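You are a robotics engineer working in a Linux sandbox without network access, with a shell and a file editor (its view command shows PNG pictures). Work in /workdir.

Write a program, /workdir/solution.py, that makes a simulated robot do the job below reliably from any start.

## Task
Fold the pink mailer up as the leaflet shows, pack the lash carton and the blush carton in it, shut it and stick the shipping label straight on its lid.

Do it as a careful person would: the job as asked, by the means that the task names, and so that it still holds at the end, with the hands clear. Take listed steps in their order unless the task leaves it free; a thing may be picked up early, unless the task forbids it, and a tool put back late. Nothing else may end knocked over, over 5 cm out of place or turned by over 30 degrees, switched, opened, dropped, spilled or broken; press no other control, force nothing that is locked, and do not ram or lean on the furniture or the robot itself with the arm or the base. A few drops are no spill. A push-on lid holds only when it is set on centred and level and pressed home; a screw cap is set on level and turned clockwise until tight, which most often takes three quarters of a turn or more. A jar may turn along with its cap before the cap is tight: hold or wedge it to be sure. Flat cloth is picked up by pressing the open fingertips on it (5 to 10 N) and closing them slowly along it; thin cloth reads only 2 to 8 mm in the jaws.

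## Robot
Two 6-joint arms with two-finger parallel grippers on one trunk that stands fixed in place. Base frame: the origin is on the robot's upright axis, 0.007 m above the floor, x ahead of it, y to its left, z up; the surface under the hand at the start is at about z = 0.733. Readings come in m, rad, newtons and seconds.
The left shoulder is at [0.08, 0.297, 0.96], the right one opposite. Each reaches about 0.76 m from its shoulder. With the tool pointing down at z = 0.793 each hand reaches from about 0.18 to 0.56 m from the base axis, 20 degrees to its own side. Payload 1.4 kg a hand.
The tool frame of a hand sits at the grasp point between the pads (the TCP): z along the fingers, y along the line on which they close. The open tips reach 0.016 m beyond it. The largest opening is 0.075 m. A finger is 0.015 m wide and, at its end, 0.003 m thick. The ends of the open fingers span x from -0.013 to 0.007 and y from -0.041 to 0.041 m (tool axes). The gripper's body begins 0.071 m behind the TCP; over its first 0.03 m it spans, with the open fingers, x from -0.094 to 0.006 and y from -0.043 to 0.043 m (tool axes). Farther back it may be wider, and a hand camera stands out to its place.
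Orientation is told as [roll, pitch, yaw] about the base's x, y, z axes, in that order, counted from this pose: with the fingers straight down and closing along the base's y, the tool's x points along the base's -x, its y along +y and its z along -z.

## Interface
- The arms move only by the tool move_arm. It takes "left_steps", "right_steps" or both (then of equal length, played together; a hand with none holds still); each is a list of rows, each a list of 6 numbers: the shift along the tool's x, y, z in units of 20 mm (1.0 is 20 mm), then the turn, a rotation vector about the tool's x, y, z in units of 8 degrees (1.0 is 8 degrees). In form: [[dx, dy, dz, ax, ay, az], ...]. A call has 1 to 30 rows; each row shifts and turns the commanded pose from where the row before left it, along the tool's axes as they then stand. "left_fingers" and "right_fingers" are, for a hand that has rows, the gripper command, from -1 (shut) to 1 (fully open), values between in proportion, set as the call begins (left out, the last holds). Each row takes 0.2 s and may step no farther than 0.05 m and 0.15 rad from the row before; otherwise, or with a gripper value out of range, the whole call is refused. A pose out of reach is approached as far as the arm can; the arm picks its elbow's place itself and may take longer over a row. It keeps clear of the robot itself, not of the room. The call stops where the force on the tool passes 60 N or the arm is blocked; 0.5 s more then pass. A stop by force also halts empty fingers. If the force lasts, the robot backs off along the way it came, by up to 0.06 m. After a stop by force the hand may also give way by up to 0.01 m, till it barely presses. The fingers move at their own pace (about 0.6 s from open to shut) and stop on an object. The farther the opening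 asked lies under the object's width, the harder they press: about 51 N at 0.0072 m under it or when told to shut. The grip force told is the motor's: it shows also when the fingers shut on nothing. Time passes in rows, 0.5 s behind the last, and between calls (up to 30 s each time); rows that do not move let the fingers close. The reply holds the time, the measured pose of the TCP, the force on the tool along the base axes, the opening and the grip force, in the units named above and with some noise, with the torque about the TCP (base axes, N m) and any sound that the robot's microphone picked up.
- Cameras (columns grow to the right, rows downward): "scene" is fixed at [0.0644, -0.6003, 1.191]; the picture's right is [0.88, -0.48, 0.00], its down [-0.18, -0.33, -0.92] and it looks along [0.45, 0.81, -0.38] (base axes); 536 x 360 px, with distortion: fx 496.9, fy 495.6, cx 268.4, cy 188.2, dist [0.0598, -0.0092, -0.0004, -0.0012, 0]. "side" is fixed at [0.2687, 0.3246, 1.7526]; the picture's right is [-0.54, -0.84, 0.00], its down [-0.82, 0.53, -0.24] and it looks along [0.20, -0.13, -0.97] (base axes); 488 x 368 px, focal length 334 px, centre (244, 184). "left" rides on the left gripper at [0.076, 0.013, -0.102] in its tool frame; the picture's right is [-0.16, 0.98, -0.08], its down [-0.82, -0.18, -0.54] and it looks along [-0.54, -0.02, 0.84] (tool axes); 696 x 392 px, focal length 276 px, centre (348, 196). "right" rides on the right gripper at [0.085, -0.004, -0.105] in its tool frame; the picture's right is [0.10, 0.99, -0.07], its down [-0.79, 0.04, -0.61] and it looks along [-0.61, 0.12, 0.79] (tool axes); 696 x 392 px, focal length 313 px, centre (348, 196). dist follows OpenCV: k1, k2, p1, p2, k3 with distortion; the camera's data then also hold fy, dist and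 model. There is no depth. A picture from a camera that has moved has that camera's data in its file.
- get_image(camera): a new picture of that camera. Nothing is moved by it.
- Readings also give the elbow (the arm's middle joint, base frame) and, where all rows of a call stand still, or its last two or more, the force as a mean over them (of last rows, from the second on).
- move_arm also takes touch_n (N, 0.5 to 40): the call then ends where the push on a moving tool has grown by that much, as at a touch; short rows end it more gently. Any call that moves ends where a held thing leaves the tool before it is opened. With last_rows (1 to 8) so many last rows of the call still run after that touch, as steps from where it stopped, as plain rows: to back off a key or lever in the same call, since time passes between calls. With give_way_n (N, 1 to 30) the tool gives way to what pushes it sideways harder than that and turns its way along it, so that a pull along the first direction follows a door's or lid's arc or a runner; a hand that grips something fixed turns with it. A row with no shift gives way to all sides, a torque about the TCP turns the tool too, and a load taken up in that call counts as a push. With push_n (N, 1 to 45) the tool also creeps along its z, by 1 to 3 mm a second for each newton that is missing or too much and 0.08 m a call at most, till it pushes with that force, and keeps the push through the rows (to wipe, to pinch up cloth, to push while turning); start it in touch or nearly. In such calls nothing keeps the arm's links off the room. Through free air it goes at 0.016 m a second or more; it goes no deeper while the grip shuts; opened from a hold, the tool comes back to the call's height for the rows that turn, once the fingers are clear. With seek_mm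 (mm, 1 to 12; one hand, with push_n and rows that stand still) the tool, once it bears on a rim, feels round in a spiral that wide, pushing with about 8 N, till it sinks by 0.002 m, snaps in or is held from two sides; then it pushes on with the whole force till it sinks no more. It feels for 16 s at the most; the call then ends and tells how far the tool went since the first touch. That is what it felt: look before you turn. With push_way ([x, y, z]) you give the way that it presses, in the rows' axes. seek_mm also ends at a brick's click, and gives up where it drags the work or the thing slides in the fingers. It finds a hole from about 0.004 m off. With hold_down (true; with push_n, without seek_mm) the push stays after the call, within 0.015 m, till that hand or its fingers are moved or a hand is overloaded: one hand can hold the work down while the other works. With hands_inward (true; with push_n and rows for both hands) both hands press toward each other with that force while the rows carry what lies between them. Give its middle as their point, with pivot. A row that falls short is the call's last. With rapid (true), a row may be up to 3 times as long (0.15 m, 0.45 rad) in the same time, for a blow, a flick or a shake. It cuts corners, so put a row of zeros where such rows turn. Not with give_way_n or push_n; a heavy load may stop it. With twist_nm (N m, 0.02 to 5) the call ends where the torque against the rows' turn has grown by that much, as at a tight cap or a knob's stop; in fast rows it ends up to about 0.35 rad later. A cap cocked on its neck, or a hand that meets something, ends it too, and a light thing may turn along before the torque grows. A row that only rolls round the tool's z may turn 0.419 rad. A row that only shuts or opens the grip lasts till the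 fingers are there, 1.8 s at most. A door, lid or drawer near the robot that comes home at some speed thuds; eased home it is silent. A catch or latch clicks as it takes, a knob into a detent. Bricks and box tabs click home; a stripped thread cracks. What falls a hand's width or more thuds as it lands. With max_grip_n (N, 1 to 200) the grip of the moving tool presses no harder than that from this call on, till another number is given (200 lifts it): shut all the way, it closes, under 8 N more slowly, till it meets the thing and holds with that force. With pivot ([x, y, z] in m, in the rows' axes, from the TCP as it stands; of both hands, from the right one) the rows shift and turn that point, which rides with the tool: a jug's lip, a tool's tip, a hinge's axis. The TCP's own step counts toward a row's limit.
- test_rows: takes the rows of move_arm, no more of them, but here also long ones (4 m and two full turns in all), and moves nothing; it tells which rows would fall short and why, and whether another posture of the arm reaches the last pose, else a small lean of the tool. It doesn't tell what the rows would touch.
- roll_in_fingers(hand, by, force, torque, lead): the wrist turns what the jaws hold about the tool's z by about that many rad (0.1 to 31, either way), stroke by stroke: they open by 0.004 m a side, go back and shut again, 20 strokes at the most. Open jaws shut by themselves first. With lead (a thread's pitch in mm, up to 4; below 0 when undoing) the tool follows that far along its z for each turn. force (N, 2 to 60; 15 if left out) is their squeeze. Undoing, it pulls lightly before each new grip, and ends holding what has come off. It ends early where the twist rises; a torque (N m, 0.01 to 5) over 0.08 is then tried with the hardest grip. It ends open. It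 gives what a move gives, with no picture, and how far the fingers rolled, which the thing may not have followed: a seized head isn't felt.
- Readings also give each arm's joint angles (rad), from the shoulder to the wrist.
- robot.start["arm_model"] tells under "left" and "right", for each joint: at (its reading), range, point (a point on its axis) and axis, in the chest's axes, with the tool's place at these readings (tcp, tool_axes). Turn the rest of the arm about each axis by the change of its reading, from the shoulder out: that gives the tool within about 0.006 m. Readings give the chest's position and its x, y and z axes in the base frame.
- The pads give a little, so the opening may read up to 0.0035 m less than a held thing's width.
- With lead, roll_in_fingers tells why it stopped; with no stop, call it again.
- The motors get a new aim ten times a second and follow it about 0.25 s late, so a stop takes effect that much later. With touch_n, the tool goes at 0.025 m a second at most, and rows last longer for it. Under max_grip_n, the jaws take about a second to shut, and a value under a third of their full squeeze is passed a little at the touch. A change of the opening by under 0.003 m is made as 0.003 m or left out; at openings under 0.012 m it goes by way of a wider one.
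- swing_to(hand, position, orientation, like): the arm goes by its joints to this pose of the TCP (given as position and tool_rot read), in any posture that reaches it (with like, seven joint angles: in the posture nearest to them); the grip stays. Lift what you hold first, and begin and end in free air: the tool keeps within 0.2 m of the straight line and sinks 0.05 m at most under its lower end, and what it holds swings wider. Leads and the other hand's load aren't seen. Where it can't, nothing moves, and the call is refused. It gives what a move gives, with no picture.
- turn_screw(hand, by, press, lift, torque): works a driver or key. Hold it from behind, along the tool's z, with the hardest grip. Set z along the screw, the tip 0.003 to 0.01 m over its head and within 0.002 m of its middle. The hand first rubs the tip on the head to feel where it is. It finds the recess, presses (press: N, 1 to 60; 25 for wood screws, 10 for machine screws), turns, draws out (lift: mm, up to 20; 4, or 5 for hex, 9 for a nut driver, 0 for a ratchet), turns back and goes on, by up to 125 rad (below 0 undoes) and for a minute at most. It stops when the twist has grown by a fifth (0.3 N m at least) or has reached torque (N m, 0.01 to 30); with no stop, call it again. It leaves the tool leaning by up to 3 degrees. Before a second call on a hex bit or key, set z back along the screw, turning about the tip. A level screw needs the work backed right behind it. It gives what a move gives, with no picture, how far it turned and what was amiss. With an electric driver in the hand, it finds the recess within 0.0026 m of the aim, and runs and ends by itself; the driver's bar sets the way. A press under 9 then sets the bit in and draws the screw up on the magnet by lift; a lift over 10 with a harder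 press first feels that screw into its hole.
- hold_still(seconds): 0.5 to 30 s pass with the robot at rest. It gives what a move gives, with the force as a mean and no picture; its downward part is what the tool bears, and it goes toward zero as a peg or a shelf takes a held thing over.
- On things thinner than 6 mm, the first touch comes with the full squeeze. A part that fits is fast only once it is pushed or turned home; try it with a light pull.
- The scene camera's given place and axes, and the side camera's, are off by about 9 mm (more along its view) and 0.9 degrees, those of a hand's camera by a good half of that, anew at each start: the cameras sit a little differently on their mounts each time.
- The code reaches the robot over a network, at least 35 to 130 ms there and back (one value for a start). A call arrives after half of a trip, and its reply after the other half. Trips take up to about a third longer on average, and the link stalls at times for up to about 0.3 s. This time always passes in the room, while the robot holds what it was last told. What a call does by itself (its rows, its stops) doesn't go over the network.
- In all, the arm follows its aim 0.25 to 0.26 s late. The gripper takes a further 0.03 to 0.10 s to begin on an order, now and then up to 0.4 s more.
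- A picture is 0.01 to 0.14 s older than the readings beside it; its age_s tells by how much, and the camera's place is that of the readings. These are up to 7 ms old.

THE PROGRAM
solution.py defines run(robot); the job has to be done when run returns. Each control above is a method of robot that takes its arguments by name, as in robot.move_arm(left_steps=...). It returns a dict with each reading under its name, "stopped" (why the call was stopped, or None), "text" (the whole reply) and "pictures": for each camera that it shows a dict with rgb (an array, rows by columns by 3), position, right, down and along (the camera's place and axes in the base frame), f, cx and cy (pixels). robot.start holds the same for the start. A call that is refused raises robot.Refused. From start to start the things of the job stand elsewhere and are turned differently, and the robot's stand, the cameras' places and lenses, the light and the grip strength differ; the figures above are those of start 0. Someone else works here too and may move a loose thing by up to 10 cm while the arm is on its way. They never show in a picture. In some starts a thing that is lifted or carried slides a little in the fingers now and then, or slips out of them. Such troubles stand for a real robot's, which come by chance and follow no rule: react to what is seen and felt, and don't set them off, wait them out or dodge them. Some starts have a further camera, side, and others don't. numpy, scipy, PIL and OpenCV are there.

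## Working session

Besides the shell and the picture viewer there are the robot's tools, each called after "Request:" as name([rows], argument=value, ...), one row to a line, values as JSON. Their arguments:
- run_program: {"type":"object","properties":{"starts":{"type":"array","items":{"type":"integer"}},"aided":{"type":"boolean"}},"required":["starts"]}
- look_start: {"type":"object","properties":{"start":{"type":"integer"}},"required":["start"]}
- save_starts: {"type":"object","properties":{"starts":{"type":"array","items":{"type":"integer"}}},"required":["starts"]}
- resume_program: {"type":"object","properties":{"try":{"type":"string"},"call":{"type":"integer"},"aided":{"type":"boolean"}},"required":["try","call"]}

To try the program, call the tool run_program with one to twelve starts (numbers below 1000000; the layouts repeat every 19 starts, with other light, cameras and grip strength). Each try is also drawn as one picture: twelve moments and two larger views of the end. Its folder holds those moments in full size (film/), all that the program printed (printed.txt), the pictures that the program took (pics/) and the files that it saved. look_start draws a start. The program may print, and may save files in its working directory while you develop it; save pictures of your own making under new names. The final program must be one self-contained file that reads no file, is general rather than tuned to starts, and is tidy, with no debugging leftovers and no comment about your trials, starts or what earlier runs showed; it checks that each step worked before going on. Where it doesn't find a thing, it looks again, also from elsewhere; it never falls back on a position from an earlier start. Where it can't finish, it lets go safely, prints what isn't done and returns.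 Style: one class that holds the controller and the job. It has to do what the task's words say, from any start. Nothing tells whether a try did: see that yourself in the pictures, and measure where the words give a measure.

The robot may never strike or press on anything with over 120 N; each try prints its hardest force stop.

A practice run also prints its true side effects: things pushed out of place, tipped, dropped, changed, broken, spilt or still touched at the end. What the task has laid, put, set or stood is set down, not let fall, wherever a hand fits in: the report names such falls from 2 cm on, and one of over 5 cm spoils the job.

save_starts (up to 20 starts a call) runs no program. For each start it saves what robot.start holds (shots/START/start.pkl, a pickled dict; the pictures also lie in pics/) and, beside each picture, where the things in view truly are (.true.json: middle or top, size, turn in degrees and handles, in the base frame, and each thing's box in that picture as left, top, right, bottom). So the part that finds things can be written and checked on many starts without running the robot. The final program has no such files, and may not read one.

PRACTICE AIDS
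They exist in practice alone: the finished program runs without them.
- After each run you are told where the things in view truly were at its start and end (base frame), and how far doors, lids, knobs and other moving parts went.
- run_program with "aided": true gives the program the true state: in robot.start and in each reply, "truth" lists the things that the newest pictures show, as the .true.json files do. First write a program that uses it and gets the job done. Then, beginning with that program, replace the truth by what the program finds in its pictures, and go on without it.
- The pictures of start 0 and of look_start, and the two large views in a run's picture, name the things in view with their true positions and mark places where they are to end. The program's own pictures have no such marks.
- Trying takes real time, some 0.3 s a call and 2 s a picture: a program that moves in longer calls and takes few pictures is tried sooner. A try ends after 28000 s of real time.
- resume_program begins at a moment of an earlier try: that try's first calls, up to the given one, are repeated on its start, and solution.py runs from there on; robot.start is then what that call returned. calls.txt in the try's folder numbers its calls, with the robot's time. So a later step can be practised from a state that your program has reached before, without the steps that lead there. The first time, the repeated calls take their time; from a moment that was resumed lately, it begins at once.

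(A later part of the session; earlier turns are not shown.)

```bash
cd /workdir && ls && wc -l src/*.py dev/*.py
```

```text
__pycache__
build.sh
des.py
dev
dry.py
feas.py
geo.py
kin_t.py
last.sh
lib.py
m.sh
mont.py
opt.py
pics
rep.py
runs
shots
solution.py
src
st
start0
t1.py
t10.py
t11.py
t12.py
t13.py
t14.py
t15.py
t16.py
t17.py
t2.py
t3.py
t4.py
t5.py
t6.py
t7.py
t8.py
t9.py
tab.py
v
  289 src/a_head.py
  131 src/b_core.py
  147 src/c_calib.py
  201 src/e_fold.py
   58 dev/base0.py
    6 dev/chain.py
   84 dev/devlib.py
   15 dev/e1.py
   24 dev/e10.py
   30 dev/e11.py
   19 dev/e12.py
    6 dev/e13.py
   20 dev/e2.py
   37 dev/e3.py
   29 dev/e4.py
   27 dev/e5.py
   17 dev/e6.py
   23 dev/e7.py
   27 dev/e8.py
   19 dev/e9.py
   29 dev/kin.py
    1 dev/none.py
   57 dev/vis0.py
 1296 total
```

```bash
cd /workdir && cat src/a_head.py src/b_core.py
```

```text
"""Folds a roll-end mailer with two arms, packs two cartons in it, shuts it and labels it.

Lengths are in mm, forces in N and angles in rad unless a name or comment says degrees.
A pose is a 4x4 matrix. The mailer's frame lies on the table under the middle of its floor,
with x toward a side wall, y toward the lid and z up.
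"""
import cv2
import numpy as np
from scipy import ndimage
from scipy.optimize import least_squares
from scipy.spatial.transform import Rotation

DEG = np.pi / 180
SIDE = {"left": 1, "right": -1}
OTHER = {"left": "right", "right": "left"}

# The arm: each joint's axis, the link behind it, its range, its motor's stiffness in N mm / rad,
# and how far it gives, unseen by the motor, for each rad that the motor gives.
AXES = (2, 1, 1, 1, 0, 2)
LINKS = np.array([[20, 0, 0], [0, 0, 264], [245, 0, 60], [0, 0, -74], [0, 0, 0], [-44, 0, -166.3]])
LOW = np.array([-2.58, -1.536, -1.536, -3.107, -1.536, -2.059])
HIGH = np.array([2.58, 2.059, 1.483, -0.035, 1.536, 2.059])
STIFFNESS = np.array([80, 80, 80, 28, 11, 10.5]) * 1e3
GIVE = np.array([0.24, 0.11, 0.04, 0.12, 0.08, 0.1])
DOWN = np.diag([-1.0, 1.0, -1.0])
TIP = np.array([0.0, 0.0, 16.0])
BASE = np.eye(4)

# The arm's shape as rows of balls: the frame that carries a row, its first and last ball (x, y, z, radius), its count.
SHAPE = [(frame, np.linspace(first, last, count)) for frame, first, last, count in (
    (6, (0, 0, 10, 6), (-8, 0, -50, 16), 5), (6, (-12, 0, -4, 6), (-79, 0, -55, 10), 5),
    (6, (-85, -35, -67, 11), (-85, 35, -67, 11), 4), (6, (-5, -35, -67, 11), (-5, 35, -67, 11), 4),
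    (6, (-45, -33, -67, 13), (-45, 33, -67, 13), 3), (6, (-44, 0, -100, 30), (-44, 0, -166, 33), 4),
    (6, (92, 0, -115, 20), (92, 0, -115, 20), 1), (6, (65, 0, -112, 8), (0, 0, -108, 8), 4),
    (3, (20, 0, -74, 34), (64, 0, -74, 36), 3), (3, (0, -20, 0, 33), (0, 20, 0, 33), 2),
    (2, (0, 0, 40, 45), (205, 0, 60, 35), 6))]

# Poses of the left hand for calibrating on the blank: x, y, height over the table, roll, pitch, yaw.
SURVEY = ((280, 170, 200, 0, 6, -20), (330, 200, 130, -30, 0, -10), (400, 230, 140, 0, -20, -80),
          (470, 230, 130, 15, 15, -105), (370, 230, 160, -5, 5, -65), (400, 150, 140, -20, -25, 10),
          (300, 160, 130, -10, 18, 25))

# The mailer's die cut.
CARD = 2.7
HALF_OUTLINE = np.array([
    (12, -119.5), (95, -119.5), (95, -117.5), (123, -115.5), (147, -101.5), (147, -62.5), (144, -58),
    (161.3, -58), (161.3, -53.6), (168, -53.6), (229, -51.3), (229, -40), (231.5, -38), (231.5, -20),
    (229, -18), (229, 18), (231.5, 20), (231.5, 38), (229, 40), (229, 51.3), (168, 53.6), (161.3, 53.6),
    (161.3, 58), (144, 58), (147, 62.5), (147, 101.5), (123, 115.5), (95, 117.5), (91, 119.4), (87.2, 122),
    (98, 124.5), (110, 131.5), (121, 142.5), (131, 155), (140.3, 170), (140.3, 205), (87.2, 222.5),
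    (87.2, 229.2), (82, 229.2), (82, 266), (80.5, 273.7), (76.1, 280.1), (69.7, 284.5), (62, 286)])
OUTLINE = np.r_[HALF_OUTLINE, HALF_OUTLINE[::-1] * [-1, 1], [(-9, -113), (-4, -109), (4, -109), (9, -113)]]

# Its panels: the one it hangs on, the way from there, how far out its crease lies, and its corners on the blank.
PANELS = {
    "floor": (None, (0, 0), 0, [(-98.2, -56.5), (98.2, -56.5), (98.2, 56.5), (-98.2, 56.5)]),
    "front": ("floor", (0, -1), 56.5, [(95, -56.5), (-95, -56.5), (-95, -119.4), (95, -119.4)]),
    "back": ("floor", (0, 1), 56.5, [(-95, 56.5), (95, 56.5), (95, 119.4), (-95, 119.4)]),
    "lid": ("back", (0, 1), 119.4, [(-87.2, 119.4), (87.2, 119.4), (87.2, 229.2), (-87.2, 229.2)]),
    "tuck": ("lid", (0, 1), 229.2, [(-82, 229.2), (82, 229.2), (82, 270), (76, 281), (66, 286),
                                    (-66, 286), (-76, 281), (-82, 270)]),
    **{f"{side} {name}": (parent.format(side), (-sign, 0), crease, [(-sign * x, y) for x, y in corners])
       for side, sign in SIDE.items() for name, parent, crease, corners in (
           ("front ear", "front", 95, [(95, -59.5), (95, -117.5), (123, -115.5), (147, -101.5), (147, -62.5)]),
           ("back ear", "back", 95, [(95, 59.5), (95, 117.5), (123, 115.5), (147, 101.5), (147, 62.5)]),
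           ("outer", "floor", 98.2, [(98.2, -58), (98.2, 58), (161.3, 58), (161.3, -58)]),
           ("top", "{} outer", 161.3, [(161.3, -53.6), (161.3, 53.6), (168, 53.6), (168, -53.6)]),
           ("inner", "{} top", 168, [(168, -53.6), (168, 53.6), (229, 51.3), (229, -51.3)]),
           ("wing", "lid", 87.2, [(87.2, 222.5), (87.2, 122), (98, 124.5), (110, 131.5), (121, 142.5),
                                  (131, 155), (140.3, 170), (140.3, 205)]))}}


def turn(axis, angle):
    """Rotation matrix about the x, y or z axis (0, 1, 2)."""
    c, s = np.cos(angle), np.sin(angle)
    i, j = (axis + 1) % 3, (axis + 2) % 3
    rot = np.eye(3)
    rot[i, i], rot[i, j], rot[j, i], rot[j, j] = c, -s, s, c
    return rot


def from_rotvec(vec):
    return cv2.Rodrigues(np.array(vec, float))[0]


def to_rotvec(rot):
    return Rotation.from_matrix(rot).as_rotvec()


def pose(place=(0, 0, 0), rot=None):
    out = np.eye(4)
    out[:3, 3] = place
    if rot is not None:
        out[:3, :3] = rot
    return out


def nudge(six):
    """The small pose given by a shift and a rotation vector."""
    return pose(six[:3], from_rotvec(six[3:]))


def level_pose(x, y, z, yaw):
    return pose((x, y, z), turn(2, yaw))


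def yaw_of(frame):
    return np.arctan2(frame[1, 0], frame[0, 0])


def invert(frame):
    return pose(-frame[:3, :3].T @ frame[:3, 3], frame[:3, :3].T)


def carry(frame, points):
    return np.asarray(points, float) @ frame[:3, :3].T + frame[:3, 3]


def between(a, b, share):
    spin = to_rotvec(a[:3, :3].T @ b[:3, :3])
    return pose(a[:3, 3] + share * (b[:3, 3] - a[:3, 3]), a[:3, :3] @ from_rotvec(share * spin))


def unit(vec):
    vec = np.asarray(vec, float)
    return vec / (np.linalg.norm(vec, axis=-1, keepdims=True) + 1e-12)


def wrap(angle, period=2 * np.pi):
    return (angle + period / 2) % period - period / 2


def hand_rot(roll, pitch, yaw):
    """A hand's orientation from angles in degrees, counted from fingers down and closing along y."""
    return turn(2, yaw * DEG) @ turn(1, pitch * DEG) @ turn(0, roll * DEG) @ DOWN


def slant(lean, heading):
    """The direction that leans from straight down toward a heading, both in degrees."""
    return turn(2, heading * DEG) @ [np.sin(lean * DEG), 0, -np.cos(lean * DEG)]


def aimed(along, camera):
    """A hand's orientation from the way its fingers point and the side on which its camera stands."""
    along = unit(along)
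    closing = unit(np.cross(along, camera))
    return np.array([np.cross(closing, along), closing, along]).T


def spot(frame, place, rot, push=(0, 0, 0)):
    """A point of a path, given in a frame: the fingertips' pose and the force with which they push."""
    return frame @ pose(place, rot), frame[:3, :3] @ np.asarray(push, float)


def folded(angles):
    """For each panel, the pose that takes it from the flat blank to where the creases' angles (degrees) put it."""
    frames = {"floor": BASE}
    for name, (parent, way, crease, _) in PANELS.items():
        if parent:
            rot = from_rotvec(np.array([way[1], -way[0], 0]) * angles.get(name, 0) * DEG)
            hinge = np.array([way[0] * crease, way[1] * crease, CARD / 2])
            frames[name] = frames[parent] @ pose(hinge - rot @ hinge, rot)
    return frames


def arm_frames(hand, joints):
    """The frames at the six joints, each turned by its joint, and then the tool's."""
    place, rot, frames = np.array([60.0, 300 * SIDE[hand], 960]), np.eye(3), []
    for axis, angle, link in zip(AXES, joints, LINKS):
        rot = rot @ turn(axis, angle)
        frames.append(pose(place, rot))
        place = place + rot @ link
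    return frames + [pose(place, rot @ DOWN)]


def arm_joints(hand, tool):
    """The joint angles for a tool pose, and how far they are from their limits (below 0: out of reach)."""
    rot = tool[:3, :3] @ DOWN
    wrist = tool[:3, 3] - rot @ LINKS[5] - [60, 300 * SIDE[hand], 960]
    yaw = np.arctan2(wrist[1], wrist[0])
    rest = turn(2, -yaw) @ rot
    pitch = np.arctan2(rest[0, 2], rest[2, 2])
    out, up = np.hypot(wrist[0], wrist[1]) - 20 + 74 * np.sin(pitch), wrist[2] + 74 * np.cos(pitch)
    span, upper, fore = np.hypot(out, up), 264, np.hypot(245, 60)
    shoulder = np.arctan2(out, up) - np.arccos(np.clip((upper**2 + span**2 - fore**2) / (2 * upper * span), -1, 1))
    elbow = np.arccos(np.clip((span**2 - upper**2 - fore**2) / (2 * upper * fore), -1, 1)) - np.arctan2(245, 60)
    joints = np.array([yaw, shoulder, elbow, pitch - shoulder - elbow,
                       -np.arcsin(np.clip(rest[1, 2], -1, 1)), np.arctan2(rest[1, 0], rest[1, 1])])
    return joints, min((joints - LOW).min(), (HIGH - joints).min(), (upper + fore - span) / 100)


def arm_balls(frames):
    """Balls (x, y, z, radius) that fill the hand and the forearm."""
    return np.concatenate([np.c_[carry(frames[index], row[:, :3]), row[:, 3]] for index, row in SHAPE])


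def ball_gap(some, others):
    return (np.linalg.norm(some[:, None, :3] - others[:, :3], axis=2) - some[:, None, 3] - others[:, 3]).min()


def block_gap(balls, frame, half):
    """How far the nearest of the balls is from a block, given by its middle's frame and half its size."""
    beyond = np.abs(carry(invert(frame), balls[:, :3])) - half
    return (np.linalg.norm(np.maximum(beyond, 0), axis=1) + np.minimum(beyond.max(1), 0) - balls[:, 3]).min()


def body_gap(frames):
    """How far the hand is from where the robot's own guard stops it in front of the shoulders."""
    guard = np.c_[carry(frames[6], [(-32, 0, -67), (82, 0, -120), (-44, 0, -185)]), [93, 45, 45]]
    upper_arm = np.c_[np.linspace(frames[0][:3, 3] - [0, 0, 60], frames[2][:3, 3], 8), np.full(8, 30)]
    return min(block_gap(guard, pose((0, 0, 829)), (138, 440, 21)), ball_gap(guard[:2], upper_arm))


def joint_torques(frames, point, force):
    """The torque about each joint of a force that acts at a point of the hand."""
    places = np.array([f[:3, 3] for f in frames[:6]])
    axes = np.array([f[:3, axis] for f, axis in zip(frames, AXES)])
    return np.cross(axes, point - places) @ force


def true_tool(hand, joints, errors):
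    """The tool's pose, given the joints' zero errors (6), the give of elbow and wrist (3) and a shift (3)."""
    frames = arm_frames(hand, joints)
    sag = joint_torques(frames, carry(frames[6], (-44, 0, -105)), np.array([0, 0, -0.011]))
    tool = arm_frames(hand, joints + errors[:6] + np.r_[0, 0, errors[6:9] * (sag[2:5] - [2.5, 0, 0]), 0])[6]
    tool[:3, 3] += errors[9:12]
    return tool


def camera_pose(picture):
    u, _, v = np.linalg.svd(np.array([picture["right"], picture["down"], picture["along"]]).T)
    return pose(1000 * np.asarray(picture["position"]), u @ v)


def project(view, points, eye=None):
    """Pixels (column, row) and depths of points in a view."""
    local = carry(invert(view["eye"] if eye is None else eye), points)
    depth = np.maximum(local[..., 2], 1)
    u, v = local[..., 0] / depth, local[..., 1] / depth
    if view.get("dist") is not None:
        k1, k2, p1, p2, k3 = view["dist"]
        r = np.minimum(u * u + v * v, 1)
        gain = 1 + r * (k1 + r * (k2 + r * k3))
        u, v = u * gain + 2 * p1 * u * v + p2 * (r + 2 * u * u), v * gain + p1 * (r + 2 * v * v) + 2 * p2 * u * v
    pixels = np.stack([view["f"] * u + view["cx"] - 0.5, view.get("fy", view["f"]) * v + view["cy"] - 0.5], -1)
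    return pixels, local[..., 2]


def in_view(view, pixels, depth, border=3):
    rows, cols = view["rgb"].shape[:2]
    return (depth > 15) & (pixels >= border).all(-1) & (pixels < [cols - 1 - border, rows - 1 - border]).all(-1)


def sample(image, pixels):
    """Interpolated values of an image at a 2-d array of pixels."""
    pixels = np.clip(pixels, -1e4, 1e4).astype(np.float32)
    return cv2.remap(image, pixels[..., 0], pixels[..., 1], cv2.INTER_LINEAR, borderMode=cv2.BORDER_REPLICATE)


def along_edges(corners, step, shortest=8):
    """Points spread along a closed polygon's longer edges, and the edges' directions there."""
    points, ways = [], []
    for a, b in zip(corners, np.roll(corners, -1, 0)):
        length = np.linalg.norm(b - a)
        if length >= shortest:
            count = max(1, int(length / step))
            points += [a + (b - a) * (i + 0.5) / count for i in range(count)]
            ways += [(b - a) / length] * count
    return np.array(points), np.array(ways)


def log_pink(rgb):
    """How pink each pixel is; neither brightness nor a colour cast changes the differences."""
    return np.log(cv2.GaussianBlur(rgb.astype(np.float32), (0, 0), 0.7) + 12) @ np.float32([1, -2, 1])


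def strongest_step(image, usable, pixels, normals, reach):
    """Where the image falls most steeply along each normal: offsets in pixels and heights of the steps."""
    offsets = np.arange(-reach - 3, reach + 3.01, 0.5)
    lines = pixels[:, None] + offsets[None, :, None] * normals[:, None]
    values, good = sample(image, lines), sample(usable.astype(np.float32), lines) > 0.5
    fall = 0.65 * (values[:, 4:-8] - values[:, 8:-4] + values[:, 5:-7] - values[:, 7:-5])
    index = np.arange(len(fall))
    best = (fall * (good[:, 12:] & good[:, :-12])).argmax(1).clip(1, fall.shape[1] - 2)
    before, peak, after = (fall[index, best + i] for i in (-1, 0, 1))
    fine = ((before - after) / (before + after - 2 * peak - 1e-9) / 4).clip(-0.5, 0.5)
    return offsets[6:-6][best] + fine, peak * (good[index, best] & good[index, best + 12])


class MailerJob:
    """The controller of both arms and the job that they do."""

    def __init__(self, robot):
        self.robot = robot
        self.reading = robot.start
        self.aim = {hand: self.read_tool(hand) for hand in SIDE}
        self.errors = {hand: np.zeros(12) for hand in SIDE}
        self.trim = {hand: np.zeros(6) for hand in SIDE}
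        self.goal = {hand: (self.aim[hand] @ pose(TIP), np.zeros(3)) for hand in SIDE}
        pictures = robot.start["pictures"]
        self.mount = {hand: invert(self.aim[hand]) @ camera_pose(pictures[hand]) for hand in SIDE}
        self.fixed_eye = {name: camera_pose(pictures[name]) for name in pictures if name not in SIDE}
        self.table = 740.0
        self.box = None
        self.heard = []

    # ---------------------------------------------------------------- readings

    def read_tool(self, hand):
        rot = Rotation.from_euler("xyz", self.reading[hand + "_tool_rot"]).as_matrix() @ DOWN
        return pose(1000 * np.asarray(self.reading[hand + "_position"]), rot)

    def read_joints(self, hand):
        return arm_joints(hand, self.read_tool(hand))[0]

    def tool(self, hand):
        joints = self.read_joints(hand)
        if self.goal[hand][1].any():
            joints -= GIVE * (arm_joints(hand, self.aim[hand])[0] - self.trim[hand] - joints)
        return true_tool(hand, joints, self.errors[hand])

    def tip(self, hand):
        """The pose of the point midway between the fingertips."""
        return self.tool(hand) @ pose(TIP)

    def opening(self, hand):
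        return 1000 * self.reading[hand + "_gripper_width"]

    def force(self, hand):
        return np.asarray(self.reading[hand + "_wrist_force"], float)

    def look(self, camera):
        view = dict(self.robot.get_image(camera=camera)["pictures"][camera], name=camera)
        if camera in SIDE:
            view.update(joints=self.read_joints(camera), eye=self.tool(camera) @ self.mount[camera])
        else:
            view.update(eye=self.fixed_eye[camera])
        return view

    # ---------------------------------------------------------------- motion

    def motor_joints(self, hand, tip):
        """The joint readings at which the fingertips truly have this pose."""
        wanted = tip @ pose(-TIP)
        target = arm_joints(hand, wanted)[0]
        joints = target
        for _ in range(2):
            joints = joints + target - arm_joints(hand, true_tool(hand, joints, self.errors[hand]))[0]
        return joints

    def command(self, hand, tip, push):
        """The tool pose to ask for, so that the soft arm has its fingertips at tip while they push with push."""
        joints = self.motor_joints(hand, tip)
        joints += self.trim[hand] + joint_torques(arm_frames(hand, joints), tip[:3, 3], push) * (1 + GIVE) / STIFFNESS
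        if arm_joints(hand, tip @ pose(-TIP))[1] < -0.05:
            raise RuntimeError(f"the {hand} hand can't reach {tip[:3, 3].round()}")
        return arm_frames(hand, np.clip(joints, LOW + 0.04, HIGH - 0.04))[6]

    def move(self, fingers=None, speed=150, squeeze=None, **paths):
        """Takes the hands together through lists of (fingertip pose, push), at most at speed in mm/s.

        A hand that has no list and holds the mailer down pushes back against the other.
        """
        for hand in set(SIDE) - set(paths):
            tip, hold = self.goal[hand]
            if hold[2] < -12:
                paths[hand] = [(tip, np.r_[-0.8 * push[:2], hold[2]]) for _, push in paths[OTHER[hand]]]
        stops = {hand: [] for hand in paths}
        for index in range(max(map(len, paths.values()))):
            goals = {hand: path[min(index, len(path) - 1)] for hand, path in paths.items()}
            count = 1
            for hand, (tip, push) in goals.items():
                step = invert(self.goal[hand][0]) @ tip
                count = max(count, np.linalg.norm(step[:3, 3]) / (0.2 * speed),
                            np.linalg.norm(to_rotvec(step[:3, :3])) / 0.125,
                            np.linalg.norm(push - self.goal[hand][1]) / 6)
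            count = int(np.ceil(count))
            for hand, (tip, push) in goals.items():
                start, load = self.goal[hand]
                stops[hand] += [self.command(hand, between(start, tip, i / count), load + (push - load) * i / count)
                                for i in range(1, count + 1)]
                self.goal[hand] = (tip, np.asarray(push, float))
        options = {hand + "_fingers": width / 37.5 - 1 for hand, width in (fingers or {}).items()}
        self.send(stops, options if squeeze is None else dict(options, max_grip_n=squeeze))

    def send(self, stops, options):
        """Turns commanded tool poses into rows and plays them."""
        rows = {hand: [] for hand in stops}
        for aims in zip(*stops.values()):
            steps = [invert(self.aim[hand]) @ aim for hand, aim in zip(stops, aims)]
            count = int(max(max(np.linalg.norm(s[:3, 3]) / 48, np.linalg.norm(to_rotvec(s[:3, :3])) / 0.147)
                            for s in steps)) + 1
            for hand, aim, step in zip(stops, aims, steps):
                spin = to_rotvec(step[:3, :3]) / count
                rows[hand] += [np.r_[from_rotvec(-i * spin) @ step[:3, 3] / count / 20, spin / (8 * DEG)].tolist()
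                               for i in range(count)]
                self.aim[hand] = aim
        for first in range(0, len(rows[hand]), 30):
            self.note(self.robot.move_arm(**{h + "_steps": r[first:first + 30] for h, r in rows.items()}, **options))
            if self.reading["stopped"] or "out of reach" in self.reading["text"]:
                for hand in stops:
                    self.aim[hand], self.goal[hand] = self.read_tool(hand), (self.tip(hand), np.zeros(3))
                    self.trim[hand] = np.zeros(6)
                raise RuntimeError(f"a move fell short ({self.reading['stopped'] or 'out of reach'})")

    def note(self, reply):
        self.reading = reply
        self.heard += [line for line in reply["text"].splitlines() if "click" in line or "thud" in line]

    def settle(self, *hands, within=1.0):
        """In free air, corrects the commands for what friction and weight keep the hands from their goals."""
        for _ in range(3):
            off = [h for h in hands if np.linalg.norm(self.tip(h)[:3, 3] - self.goal[h][0][:3, 3]) > within]
            if not off:
                break
            for hand in off:
                miss = self.motor_joints(hand, self.goal[hand][0]) - self.read_joints(hand)
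                self.trim[hand] = np.clip(self.trim[hand] + 0.8 * miss, -0.04, 0.04)
            self.move(**{hand: [self.goal[hand]] for hand in off})
```

```bash
cd /workdir && cat src/e_fold.py; cat dev/e10.py dev/chain.py
```

```text
    # ---------------------------------------------------------------- path points on the mailer

    def near(self, hand, place, along, camera=(0, -1, 0), push=(0, 0, 0), pad=(0, 0, 0), on=BASE):
        """A path point in the mailer's frame, given for the left hand and mirrored for the right.

        pad leads from place to the middle of the jaws; on is a panel's frame that carries it all along.
        """
        flip = np.diag([SIDE[hand], 1, 1]) @ on[:3, :3]
        rot = aimed(flip @ along, flip @ camera)
        shift = rot[:, 1] * np.sign(rot[:, 1] @ flip @ pad) * np.linalg.norm(pad)
        return spot(self.box, carry(on, place) * [SIDE[hand], 1, 1] + shift, rot, flip @ push)

    def place_of(self, hand):
        """Where a hand's fingertips are in the mailer's frame, mirrored for the right hand."""
        return carry(invert(self.box), self.tip(hand)[:3, 3]) * [SIDE[hand], 1, 1]

    def shifted(self, hand, by):
        """The path point, without a push, that lies by so much (mailer's axes, mirrored) from the hand's goal."""
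        return pose(self.box[:3, :3] @ (np.array([SIDE[hand], 1, 1]) * by)) @ self.goal[hand][0], np.zeros(3)

    def stand_by(self, hand):
        return self.near(hand, (-200, -10, 150), slant(20, 25), slant(90, -120))

    def hold_down(self, hand, x, y, along, camera, force=24, height=45):
        """Presses the mailer on the table with shut fingers."""
        point = lambda z, push=0: self.near(hand, (x, y, z), along, camera, (0, 0, -push))
        rise = [self.shifted(hand, (0, 0, z)) for z in (0, max(0, height - self.place_of(hand)[2]))]
        self.move(fingers={hand: 0}, speed=200, **{hand: rise + [point(height), point(8), point(4), point(4, force)]})

    def let_go(self, hand, back=(0, 0, 100), width=None):
        """Takes the load off a hand, opens it to width and draws it back."""
        self.move(fingers=None if width is None else {hand: width},
                  **{hand: [self.shifted(hand, by) for by in ((0, 0, 0), (0, 0, 0), back)]})

    def grip(self, hand, force=200):
        """Shuts the jaws where they are; gives the width of what they hold."""
        self.move(fingers={hand: 0}, squeeze=force, **{hand: [self.goal[hand]] * (2 if force > 50 else 4)})
        return self.opening(hand)

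    # ---------------------------------------------------------------- folding the tray

    def by_edge(self, hand, crease, y, pitch=0.0):
        """Gives a function for path points on arcs about the crease of a side panel that lies flat."""
        def arc(radius, angle, lean, inward=0, lift=0, pad=0, z=0):
            c, s = np.cos(angle * DEG), np.sin(angle * DEG)
            return self.near(hand, (crease - radius * c, y, z + radius * s), slant(lean, 0) + [0, pitch, 0], pad=(pad, 0, 0),
                             push=(inward * c + lift * s, 0, lift * c - inward * s))
        return arc

    def prise(self, hand, arc, length, top=46):
        """Bends a flat side panel up by its cut edge, so that it stays ajar; tells whether the finger held on."""
        self.move(fingers={hand: 0}, speed=200, **{hand: [arc(length + 8, 0, 3, z=z) for z in (60, 8)]})
        path = [arc(length + 8, 0, 3, 0, -4)] * 2 + [arc(length + 4, 0, 3, 3, -4), arc(length, 0, 3, 6, -4), arc(length, 0, 3, 5.5, -1)]
        path += [arc(length, a, 3 - 0.4 * a, 5.5, 1.6 * min(1, a / 13)) for a in np.array([0, 0.1, 0.25, 0.5, 0.75, 1]) * top]
        self.move(speed=100, **{hand: path})
        held = np.linalg.norm(self.tip(hand)[:3, 3] - path[-1][0][:3, 3]) < 14
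        status(self, f"V {held}", hand)
        self.move(fingers={hand: 0}, **{hand: [arc(length + 2, top - 6, -10), arc(length + 20, top - 16, 5)]})
        return held

    def pinch(self, hand, arc, length, depth=26):
        """Gets a finger under a panel that is ajar and pinches it."""
        self.move(fingers={hand: 30}, **{hand: [arc(length + 20, 16, 35, pad=15), arc(length + 12, 0, 48, pad=15, z=10)]})
        status(self, "before", hand)
        self.move(speed=60, **{hand: [arc(length - 10, 0, 48, 1, 0, 15, z=9)]})
        status(self, "in", hand)
        self.move(speed=80, **{hand: [arc(length - 14, 28, 48, 2, 1, 15), arc(length - depth, 42, 48, 1, 1, 15)]})
        status(self, "under", hand)
        self.move(fingers={hand: 0}, squeeze=200, speed=40, **{hand: [arc(length - depth, 42, 48)]})
        status(self, "grip", hand)
        return self.opening(hand) > 1

    def start_wall(self, wall):
        """Starts the front or back wall's crease by pulling the wall up by its left ear."""
        way, pitch = (1, 0) if wall == "back" else (-1, 0.45)
        for _ in range(4):
            if self.prise("left", self.by_edge("left", -95, way * 82, 0.2 * (way > 0)), 52):
                if self.pinch("left", self.by_edge("left", -95, way * 90, pitch), 52):
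                    break
        else:
            raise RuntimeError("no ear")
        place = self.place_of("left")
        point = lambda angle, pull: self.near("left", place, slant(48, 0) + [0, pitch, 0], push=(0, 0, pull), on=folded({wall: angle})[wall])
        self.move(left=[point(15, 2), point(32, 2), point(46 - 4 * way, 2)]); status(self, 50, "left"); snap(self, "f")
        self.move(left=[point(36, 1), point(22, 0)]); status(self, 22, "left")
        self.let_go("left", (-45, 0, 25), 25)

    def fold_front_wall(self):
        def point(angle, radius=50, pull=0, press=0, late=0):
            frame = folded({"front": angle})["front"]
            lean, heading, camera = (np.interp(late or angle, (70, 92), pair) for pair in ((42, 43), (68, 22), (-180, -80)))
            return self.near("left", carry(frame, (-40, -56.5 - radius, -2)), slant(lean, heading), slant(90, camera), frame[:3, :3] @ [0, press, pull])
        self.move(fingers={"left": 0}, speed=200, left=[point(50, 120), point(20, 85), point(9, 80)])
        self.move(speed=100, left=[point(13, 52), point(17, 45, 2, 3), point(27, 47, 5, 3), point(45, 47, 7, 2)]); status(self, 45, "left"); snap(self, "l")
        self.move(left=[point(70, 46, 6, 2), point(92, 45, 5, 2), point(100, 46, 6, 1)]); status(self, 100, "left")
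        self.move(left=[point(112, 48, 6)]); status(self, 112, "left"); self.move(left=[point(124, 50, 7)]); status(self, 124, "left")
        self.move(left=[point(140, 52, 9)]); status(self, 140, "left"); snap(self, "l")
        self.note(self.robot.hold_still(seconds=5))
        self.move(left=[point(125, 50, 4), point(105, 50, 2), point(85, late=99), point(66, 60, late=99), point(80, 120, late=99)]); status(self, "off", "left")

    def behind_lid(self, angle, pull=0, depth=10, press=0, gap=40):
        """A path point at which the left hand's open jaws have the wing between them and push the lid at its edge."""
        fold, dip = (np.interp(angle, (5, 25, 50, 90, 145), values) * DEG for values in ((34, 30, 24, 8, -3), (-25, -10, 8, 25, 24)))
        along = np.array([np.cos(fold) * np.cos(dip), -np.sin(dip), -np.sin(fold) * np.cos(dip)])
        return self.near("left", (-87.2, 188, 0) + depth * along, along, (0, -1, 0), (pull * np.sin(fold) / 2, -press, pull), (0, 0, gap / 2),
                         folded({"back": angle})["back"])

    def fold_back_wall(self):
        self.hold_down("right", 0, 0, slant(38, 55), slant(90, -128), height=70); status(self, "hold", "right")
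        low = lambda x, y, z: self.near("left", (x, y, z), slant(52, 28), pad=(0, 0, 20))
        self.move(fingers={"left": 40}, speed=200, left=[low(-175, 150, 50), low(-160, 165, 8), low(-115, 186, 8)]); status(self, "in", "left")
        self.move(speed=100, left=[self.behind_lid(16, 0.5, 0), self.behind_lid(28, 1.5)]); status(self, 28, "left"); snap(self, "f")
        self.move(left=[self.behind_lid(a, 2.3) for a in (45, 65, 85, 96)]); status(self, 96, "left"); snap(self, "f")
        self.move(fingers={"left": 14}, left=[self.behind_lid(a, pull, gap=14) for a, pull in ((80, 1.3), (65, 0.7), (50, 0))]); status(self, 50, "left")
        self.hold_down("right", -200, -22, slant(35, 78), slant(90, -102), 28, 70); status(self, "hold", "right")
        self.move(left=[self.behind_lid(a, pull, press=pull / 2, gap=14) for a, pull in ((70, 1), (85, 1.6), (100, 2.2))]); status(self, 100, "left")
        self.move(left=[self.behind_lid(a, pull, press=1, gap=14) for a, pull in ((115, 2.2), (130, 2.2), (145, 3))]); status(self, 145, "left"); snap(self, "f")
        self.note(self.robot.hold_still(seconds=5))
        self.move(left=[self.behind_lid(a, pull, gap=14) for a, pull in ((130, 1.5), (110, 1), (90, 0.3), (78, 0))])
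        self.let_go("left", (-90, -15, 40))

    def fold_ear(self, hand, wall):
        way, name = 1 if wall == "back" else -1, f"left {wall} ear"
        keys = ((self.angles[wall], 48, 3, -88), (78, 53, 50, -90), (77, 41, 42, -152), (64, 37, 20, -166)) if way > 0 else (
            (self.angles[wall], 32, 35, -150), (90, 32, 28, -135), (86, 32, 15, -125), (72, 32, 5, -120))

        def point(angle, pull=0, gap=4, up=0, radius=39):
            tilt, lean, heading, camera = (np.interp(angle, (0, 55, 95, 140), values) for values in zip(*keys))
            frame = folded({wall: tilt, name: angle})[name]
            return self.near(hand, carry(frame, (-95 - radius, way * (81 + 2 * way), -gap)) + [0, 0, up], slant(lean, heading), slant(90, camera), frame[:3, :3] @ [pull / 4, 0, pull])
        self.move(fingers={hand: 0}, speed=200, **{hand: [point(0, 0, 5, 60, 90), point(0, 0, 19 + 5 * way, 6, 72), point(0, 0, 19 + 5 * way, 4)]}); status(self, "at", hand)
        self.move(speed=100, **{hand: [point(a, 2.5) for a in (15, 35, 55, 75, 95)]}); status(self, 90, hand)
        self.move(speed=100, **{hand: [point(120, 2.5)] + [point(150, 2.5)] * 3}); status(self, 140, hand); snap(self, "t")
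        self.move(**{hand: [point(125, 1), point(100, up=8), point(75, up=14), point(60, gap=14, up=16)]}); status(self, "off", hand)
        self.let_go(hand, (-70, 0, 30))

    def hold_by_ear(self, hand):
        """Pinches a back ear and presses it on the floor, which holds the box down and its back wall upright."""
        def point(wall, ear, back=0, press=0):
            frame = folded({"back": wall, "left back ear": ear})["left back ear"]
            along = unit(frame[:3, :3] @ [np.tan((42 + (wall - 90) * -0.7) * DEG), -1, 0])
            return self.near(hand, carry(frame, (-95 - 38, 56.5 + 34, CARD / 2)) - back * along, along, frame[:3, :3] @ [-1, 0, 0], (0, 0, -press))
        self.move(fingers={hand: 44}, speed=200, **{hand: [point(66, 72, 75), point(66, 72, 45), point(66, 72)]})
        self.grip(hand); status(self, "ear", hand)
        self.move(**{hand: [point(80, 80, 0, 2), point(93, 88, 0, 4), point(93, 88, 0, 16)]}); status(self, "ear down", hand); snap(self, "f")

    def on_front_wall(self, hand, angle=80, up=0, tilt=0, far=229, x=30):
        """The path point at which a hand has the front wall between its jaws and tips the box about its own end."""
        frame = pose((-far, 0, 0), turn(1, -tilt * DEG)) @ pose((far, 0, 0)) @ folded({"front": angle})["front"]
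        return self.near(hand, (x, -56.5 - 36 - up, CARD / 2), (0, 1, 0), (-1, 0, 0), on=frame)

    def rise(self, hand, height=110):
        """Path points that take the load off a hand and raise it clear of the walls."""
        return [self.shifted(hand, (0, 0, 0)), self.shifted(hand, (0, -10, max(0, height - self.place_of(hand)[2])))]

    def carry_box(self, hand, target):
        self.move(speed=200, **{OTHER[hand]: self.rise(OTHER[hand]) + [self.stand_by(OTHER[hand])]})
        self.move(fingers={hand: 50}, speed=200, **{hand: self.rise(hand) + [self.on_front_wall(hand, up=50, x=-30), self.on_front_wall(hand, x=-30)]})
        self.grip(hand); status(self, "pinch", hand)
        start, path = self.box, []
        for share, angle, up in ((0, 64, 8), (1, 64, 8), (1, 84, 0)):
            self.box = pose((0, 0, up)) @ between(start, target, share)
            path.append(self.on_front_wall(hand, angle, x=-30))
        self.move(speed=100, **{hand: path})
        self.move(fingers={hand: 30}, **{hand: path[-1:] * 2 + [self.on_front_wall(hand, 84, 45, x=-30)]})

    def on_strip(self, hand, outer, ridge, radius, lean, pull=0, gap=0, z=-3, pitch=0.55):
        frame = folded({"left outer": outer, "left top": ridge / 2, "left inner": ridge / 2})["left inner"]
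        return self.near(hand, carry(frame, (-168 - radius, -12, z)), slant(lean, 0) + [0, pitch, 0], push=frame[:3, :3] @ [0, 0, pull], pad=(-gap / 2, 0, 0))

    def start_side(self, hand):
        holder = OTHER[hand]
        under = lambda x, z, gap: self.near(hand, (x, -12, z), slant(48, 0) + [0, 0.45, 0], pad=(gap / 2, 0, 0))
        held = lambda outer, ridge, pull=0: self.on_strip(hand, outer, ridge, 36, 90 - outer - ridge, pull, z=CARD / 2)
        self.move(fingers={holder: 50, hand: 75}, speed=200, **{
            hand: [under(-260, 100, 75), under(-255, 16, 75)],
            holder: self.rise(holder, 85) + [self.on_front_wall(holder, up=50), self.on_front_wall(holder)]})
        self.grip(holder); status(self, "pinch", holder)
        self.move(**{holder: [self.on_front_wall(holder, 60, tilt=6.3)]}); status(self, "lifted", holder); snap(self, "F")
        self.move(**{hand: [under(-210, 16, 75), under(-210, 52, 75)]}); status(self, "under", hand, holder); snap(self, "F")
        self.move(fingers={hand: 34}, speed=50, **{hand: [under(-207, 52, 34)]}); status(self, "half", hand, holder)
        self.move(fingers={hand: 0}, speed=50, **{hand: [under(-204, 52, 0), held(20, 22)], holder: [self.goal[holder], self.on_front_wall(holder, 86)]}); status(self, "held", hand, holder); snap(self, "F")
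        self.move(fingers={holder: 30}, **{holder: [self.on_front_wall(holder, 86)] * 2 + [self.on_front_wall(holder, 84, 45)]})
        self.hold_by_ear(holder)
        self.move(**{hand: [held(a, 18, 1.5) for a in (26, 45, 62, 78, 78)]}); status(self, "raised", hand); snap(self, "f")
        self.move(**{hand: [held(60, 9, 0.7), held(44, 0)]})
        self.let_go(hand, (-35, -15, 35), 24); status(self, "off", hand)

    def roll_side(self, hand):
        point = lambda *a: self.on_strip(hand, *a)
        self.move(fingers={hand: 0}, speed=200, **{hand: [point(24, 0, 85, 45), point(24, 0, 45, 45)]}); status(self, "at", hand); snap(self, "f")
        self.move(**{hand: [point(a, 12, 35, 60 - a / 2.2, 1.5) for a in (40, 55, 70, 90)]}); status(self, "up", hand); snap(self, "f")
        self.move(fingers={hand: 64}, **{hand: [point(90, 12, 37, 18, 1.8, g) for g in (10, 37, 64)]}); status(self, "open", hand)
        self.move(**{hand: [point(90, a, 42, 18, 4, 64) for a in (30, 55)]}); status(self, 55, hand); snap(self, "f")
        self.move(fingers={hand: 58}, **{hand: [point(90, a, 38, 8, 4, 58) for a in (80, 105)]}); status(self, 105, hand); snap(self, "f")
        astride = lambda z, gap, press=0: self.near(hand, (-100 + gap / 2, -12, z), (0, 0.55, -1), push=(0, 0, -press))
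        self.move(fingers={hand: 46}, **{hand: [astride(48, 44, 5), astride(44, 44, 5)]}); status(self, 46, hand)
        self.move(fingers={hand: 0}, squeeze=10, speed=30, **{hand: [astride(36, 30, 6), astride(28, 10, 6)]}); status(self, "soft", hand); snap(self, "f")
        self.move(fingers={hand: 0}, squeeze=200, **{hand: [astride(28, 10, 7)] * 2}); status(self, "hard", hand); snap(self, "f")
        self.move(fingers={hand: 40}, **{hand: [astride(28, 10)] * 2 + [astride(100, 10)]}); status(self, "off", hand)

def relocate(j):
    j.look('side'); status(j,'seen'); j.box=j.gauge@true_box(j.robot.T); j.box[2,3]=j.table; j.angles=true_angles(j.robot.T)
def teleport(j,x,y,d):
    for h in SIDE: j.let_go(h,(-40,0,80))
    j.box=level_pose(x,y,j.table,(d-90)*DEG); r=j.robot.rep; q=r.d.qpos; q[0]=2
    j.move(speed=300,**{h:[j.hover(h,330,220,180,yaw=-20)] for h in SIDE})
    q[:3]=x/1e3,y/1e3,r.z; q[3:7]=np.cos((d-90)*DEG/2),0,0,np.sin((d-90)*DEG/2); j.note(j.robot.hold_still(seconds=.5)); r.touch={}
def steps(j):
    def front0():
        j.move(speed=250,**{h:[j.stand_by(h)] for h in SIDE}); j.look('left')
        j.hold_down('right',0,26,slant(32,2),slant(90,-192),25); status(j,'hold','right'); j.start_wall('front')
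    yield 'front0',front0
    yield 'front',j.fold_front_wall
    yield 'back0',lambda:(j.move(left=[j.stand_by('left')],speed=250),j.start_wall('back'))
    yield 'back',j.fold_back_wall
    def hold(h):
        j.move(speed=250,**{k:[j.shifted(k,(0,0,0)),j.shifted(k,(0,0,90)),j.stand_by(k)] for k in SIDE}); relocate(j)
        j.hold_down(h,-20,-20,slant(28,55),slant(90,-92),20,90); status(j,'hold',h)
    yield 'hold',lambda:hold('right')
    yield 'lears',lambda:(j.fold_ear('left','front'),j.fold_ear('left','back'))
    yield 'carry',lambda:j.carry_box('left',level_pose(425,150,j.table,-93*DEG))
    yield 'rears',lambda:(j.hold_down('left',-20,-20,slant(28,55),slant(90,-92),20,80),j.fold_ear('right','front'),j.fold_ear('right','back'))
    yield 'rstart',lambda:j.start_side('right')
    yield 'rside',lambda:j.roll_side('right')
def experiment(j,tag):
    if tag is None:
        j.calibrate(); j.gauge=j.box@invert(true_box(j.robot.T)); keep(j,'cal'); tag='cal'
    todo=list(steps(j)); names=[t for t,_ in todo]
    for t,f in todo[names.index(tag)+1 if tag in names else 0:][:int(j.robot.opt.get('k',99))]:
        f(); relocate(j); keep(j,t)
```

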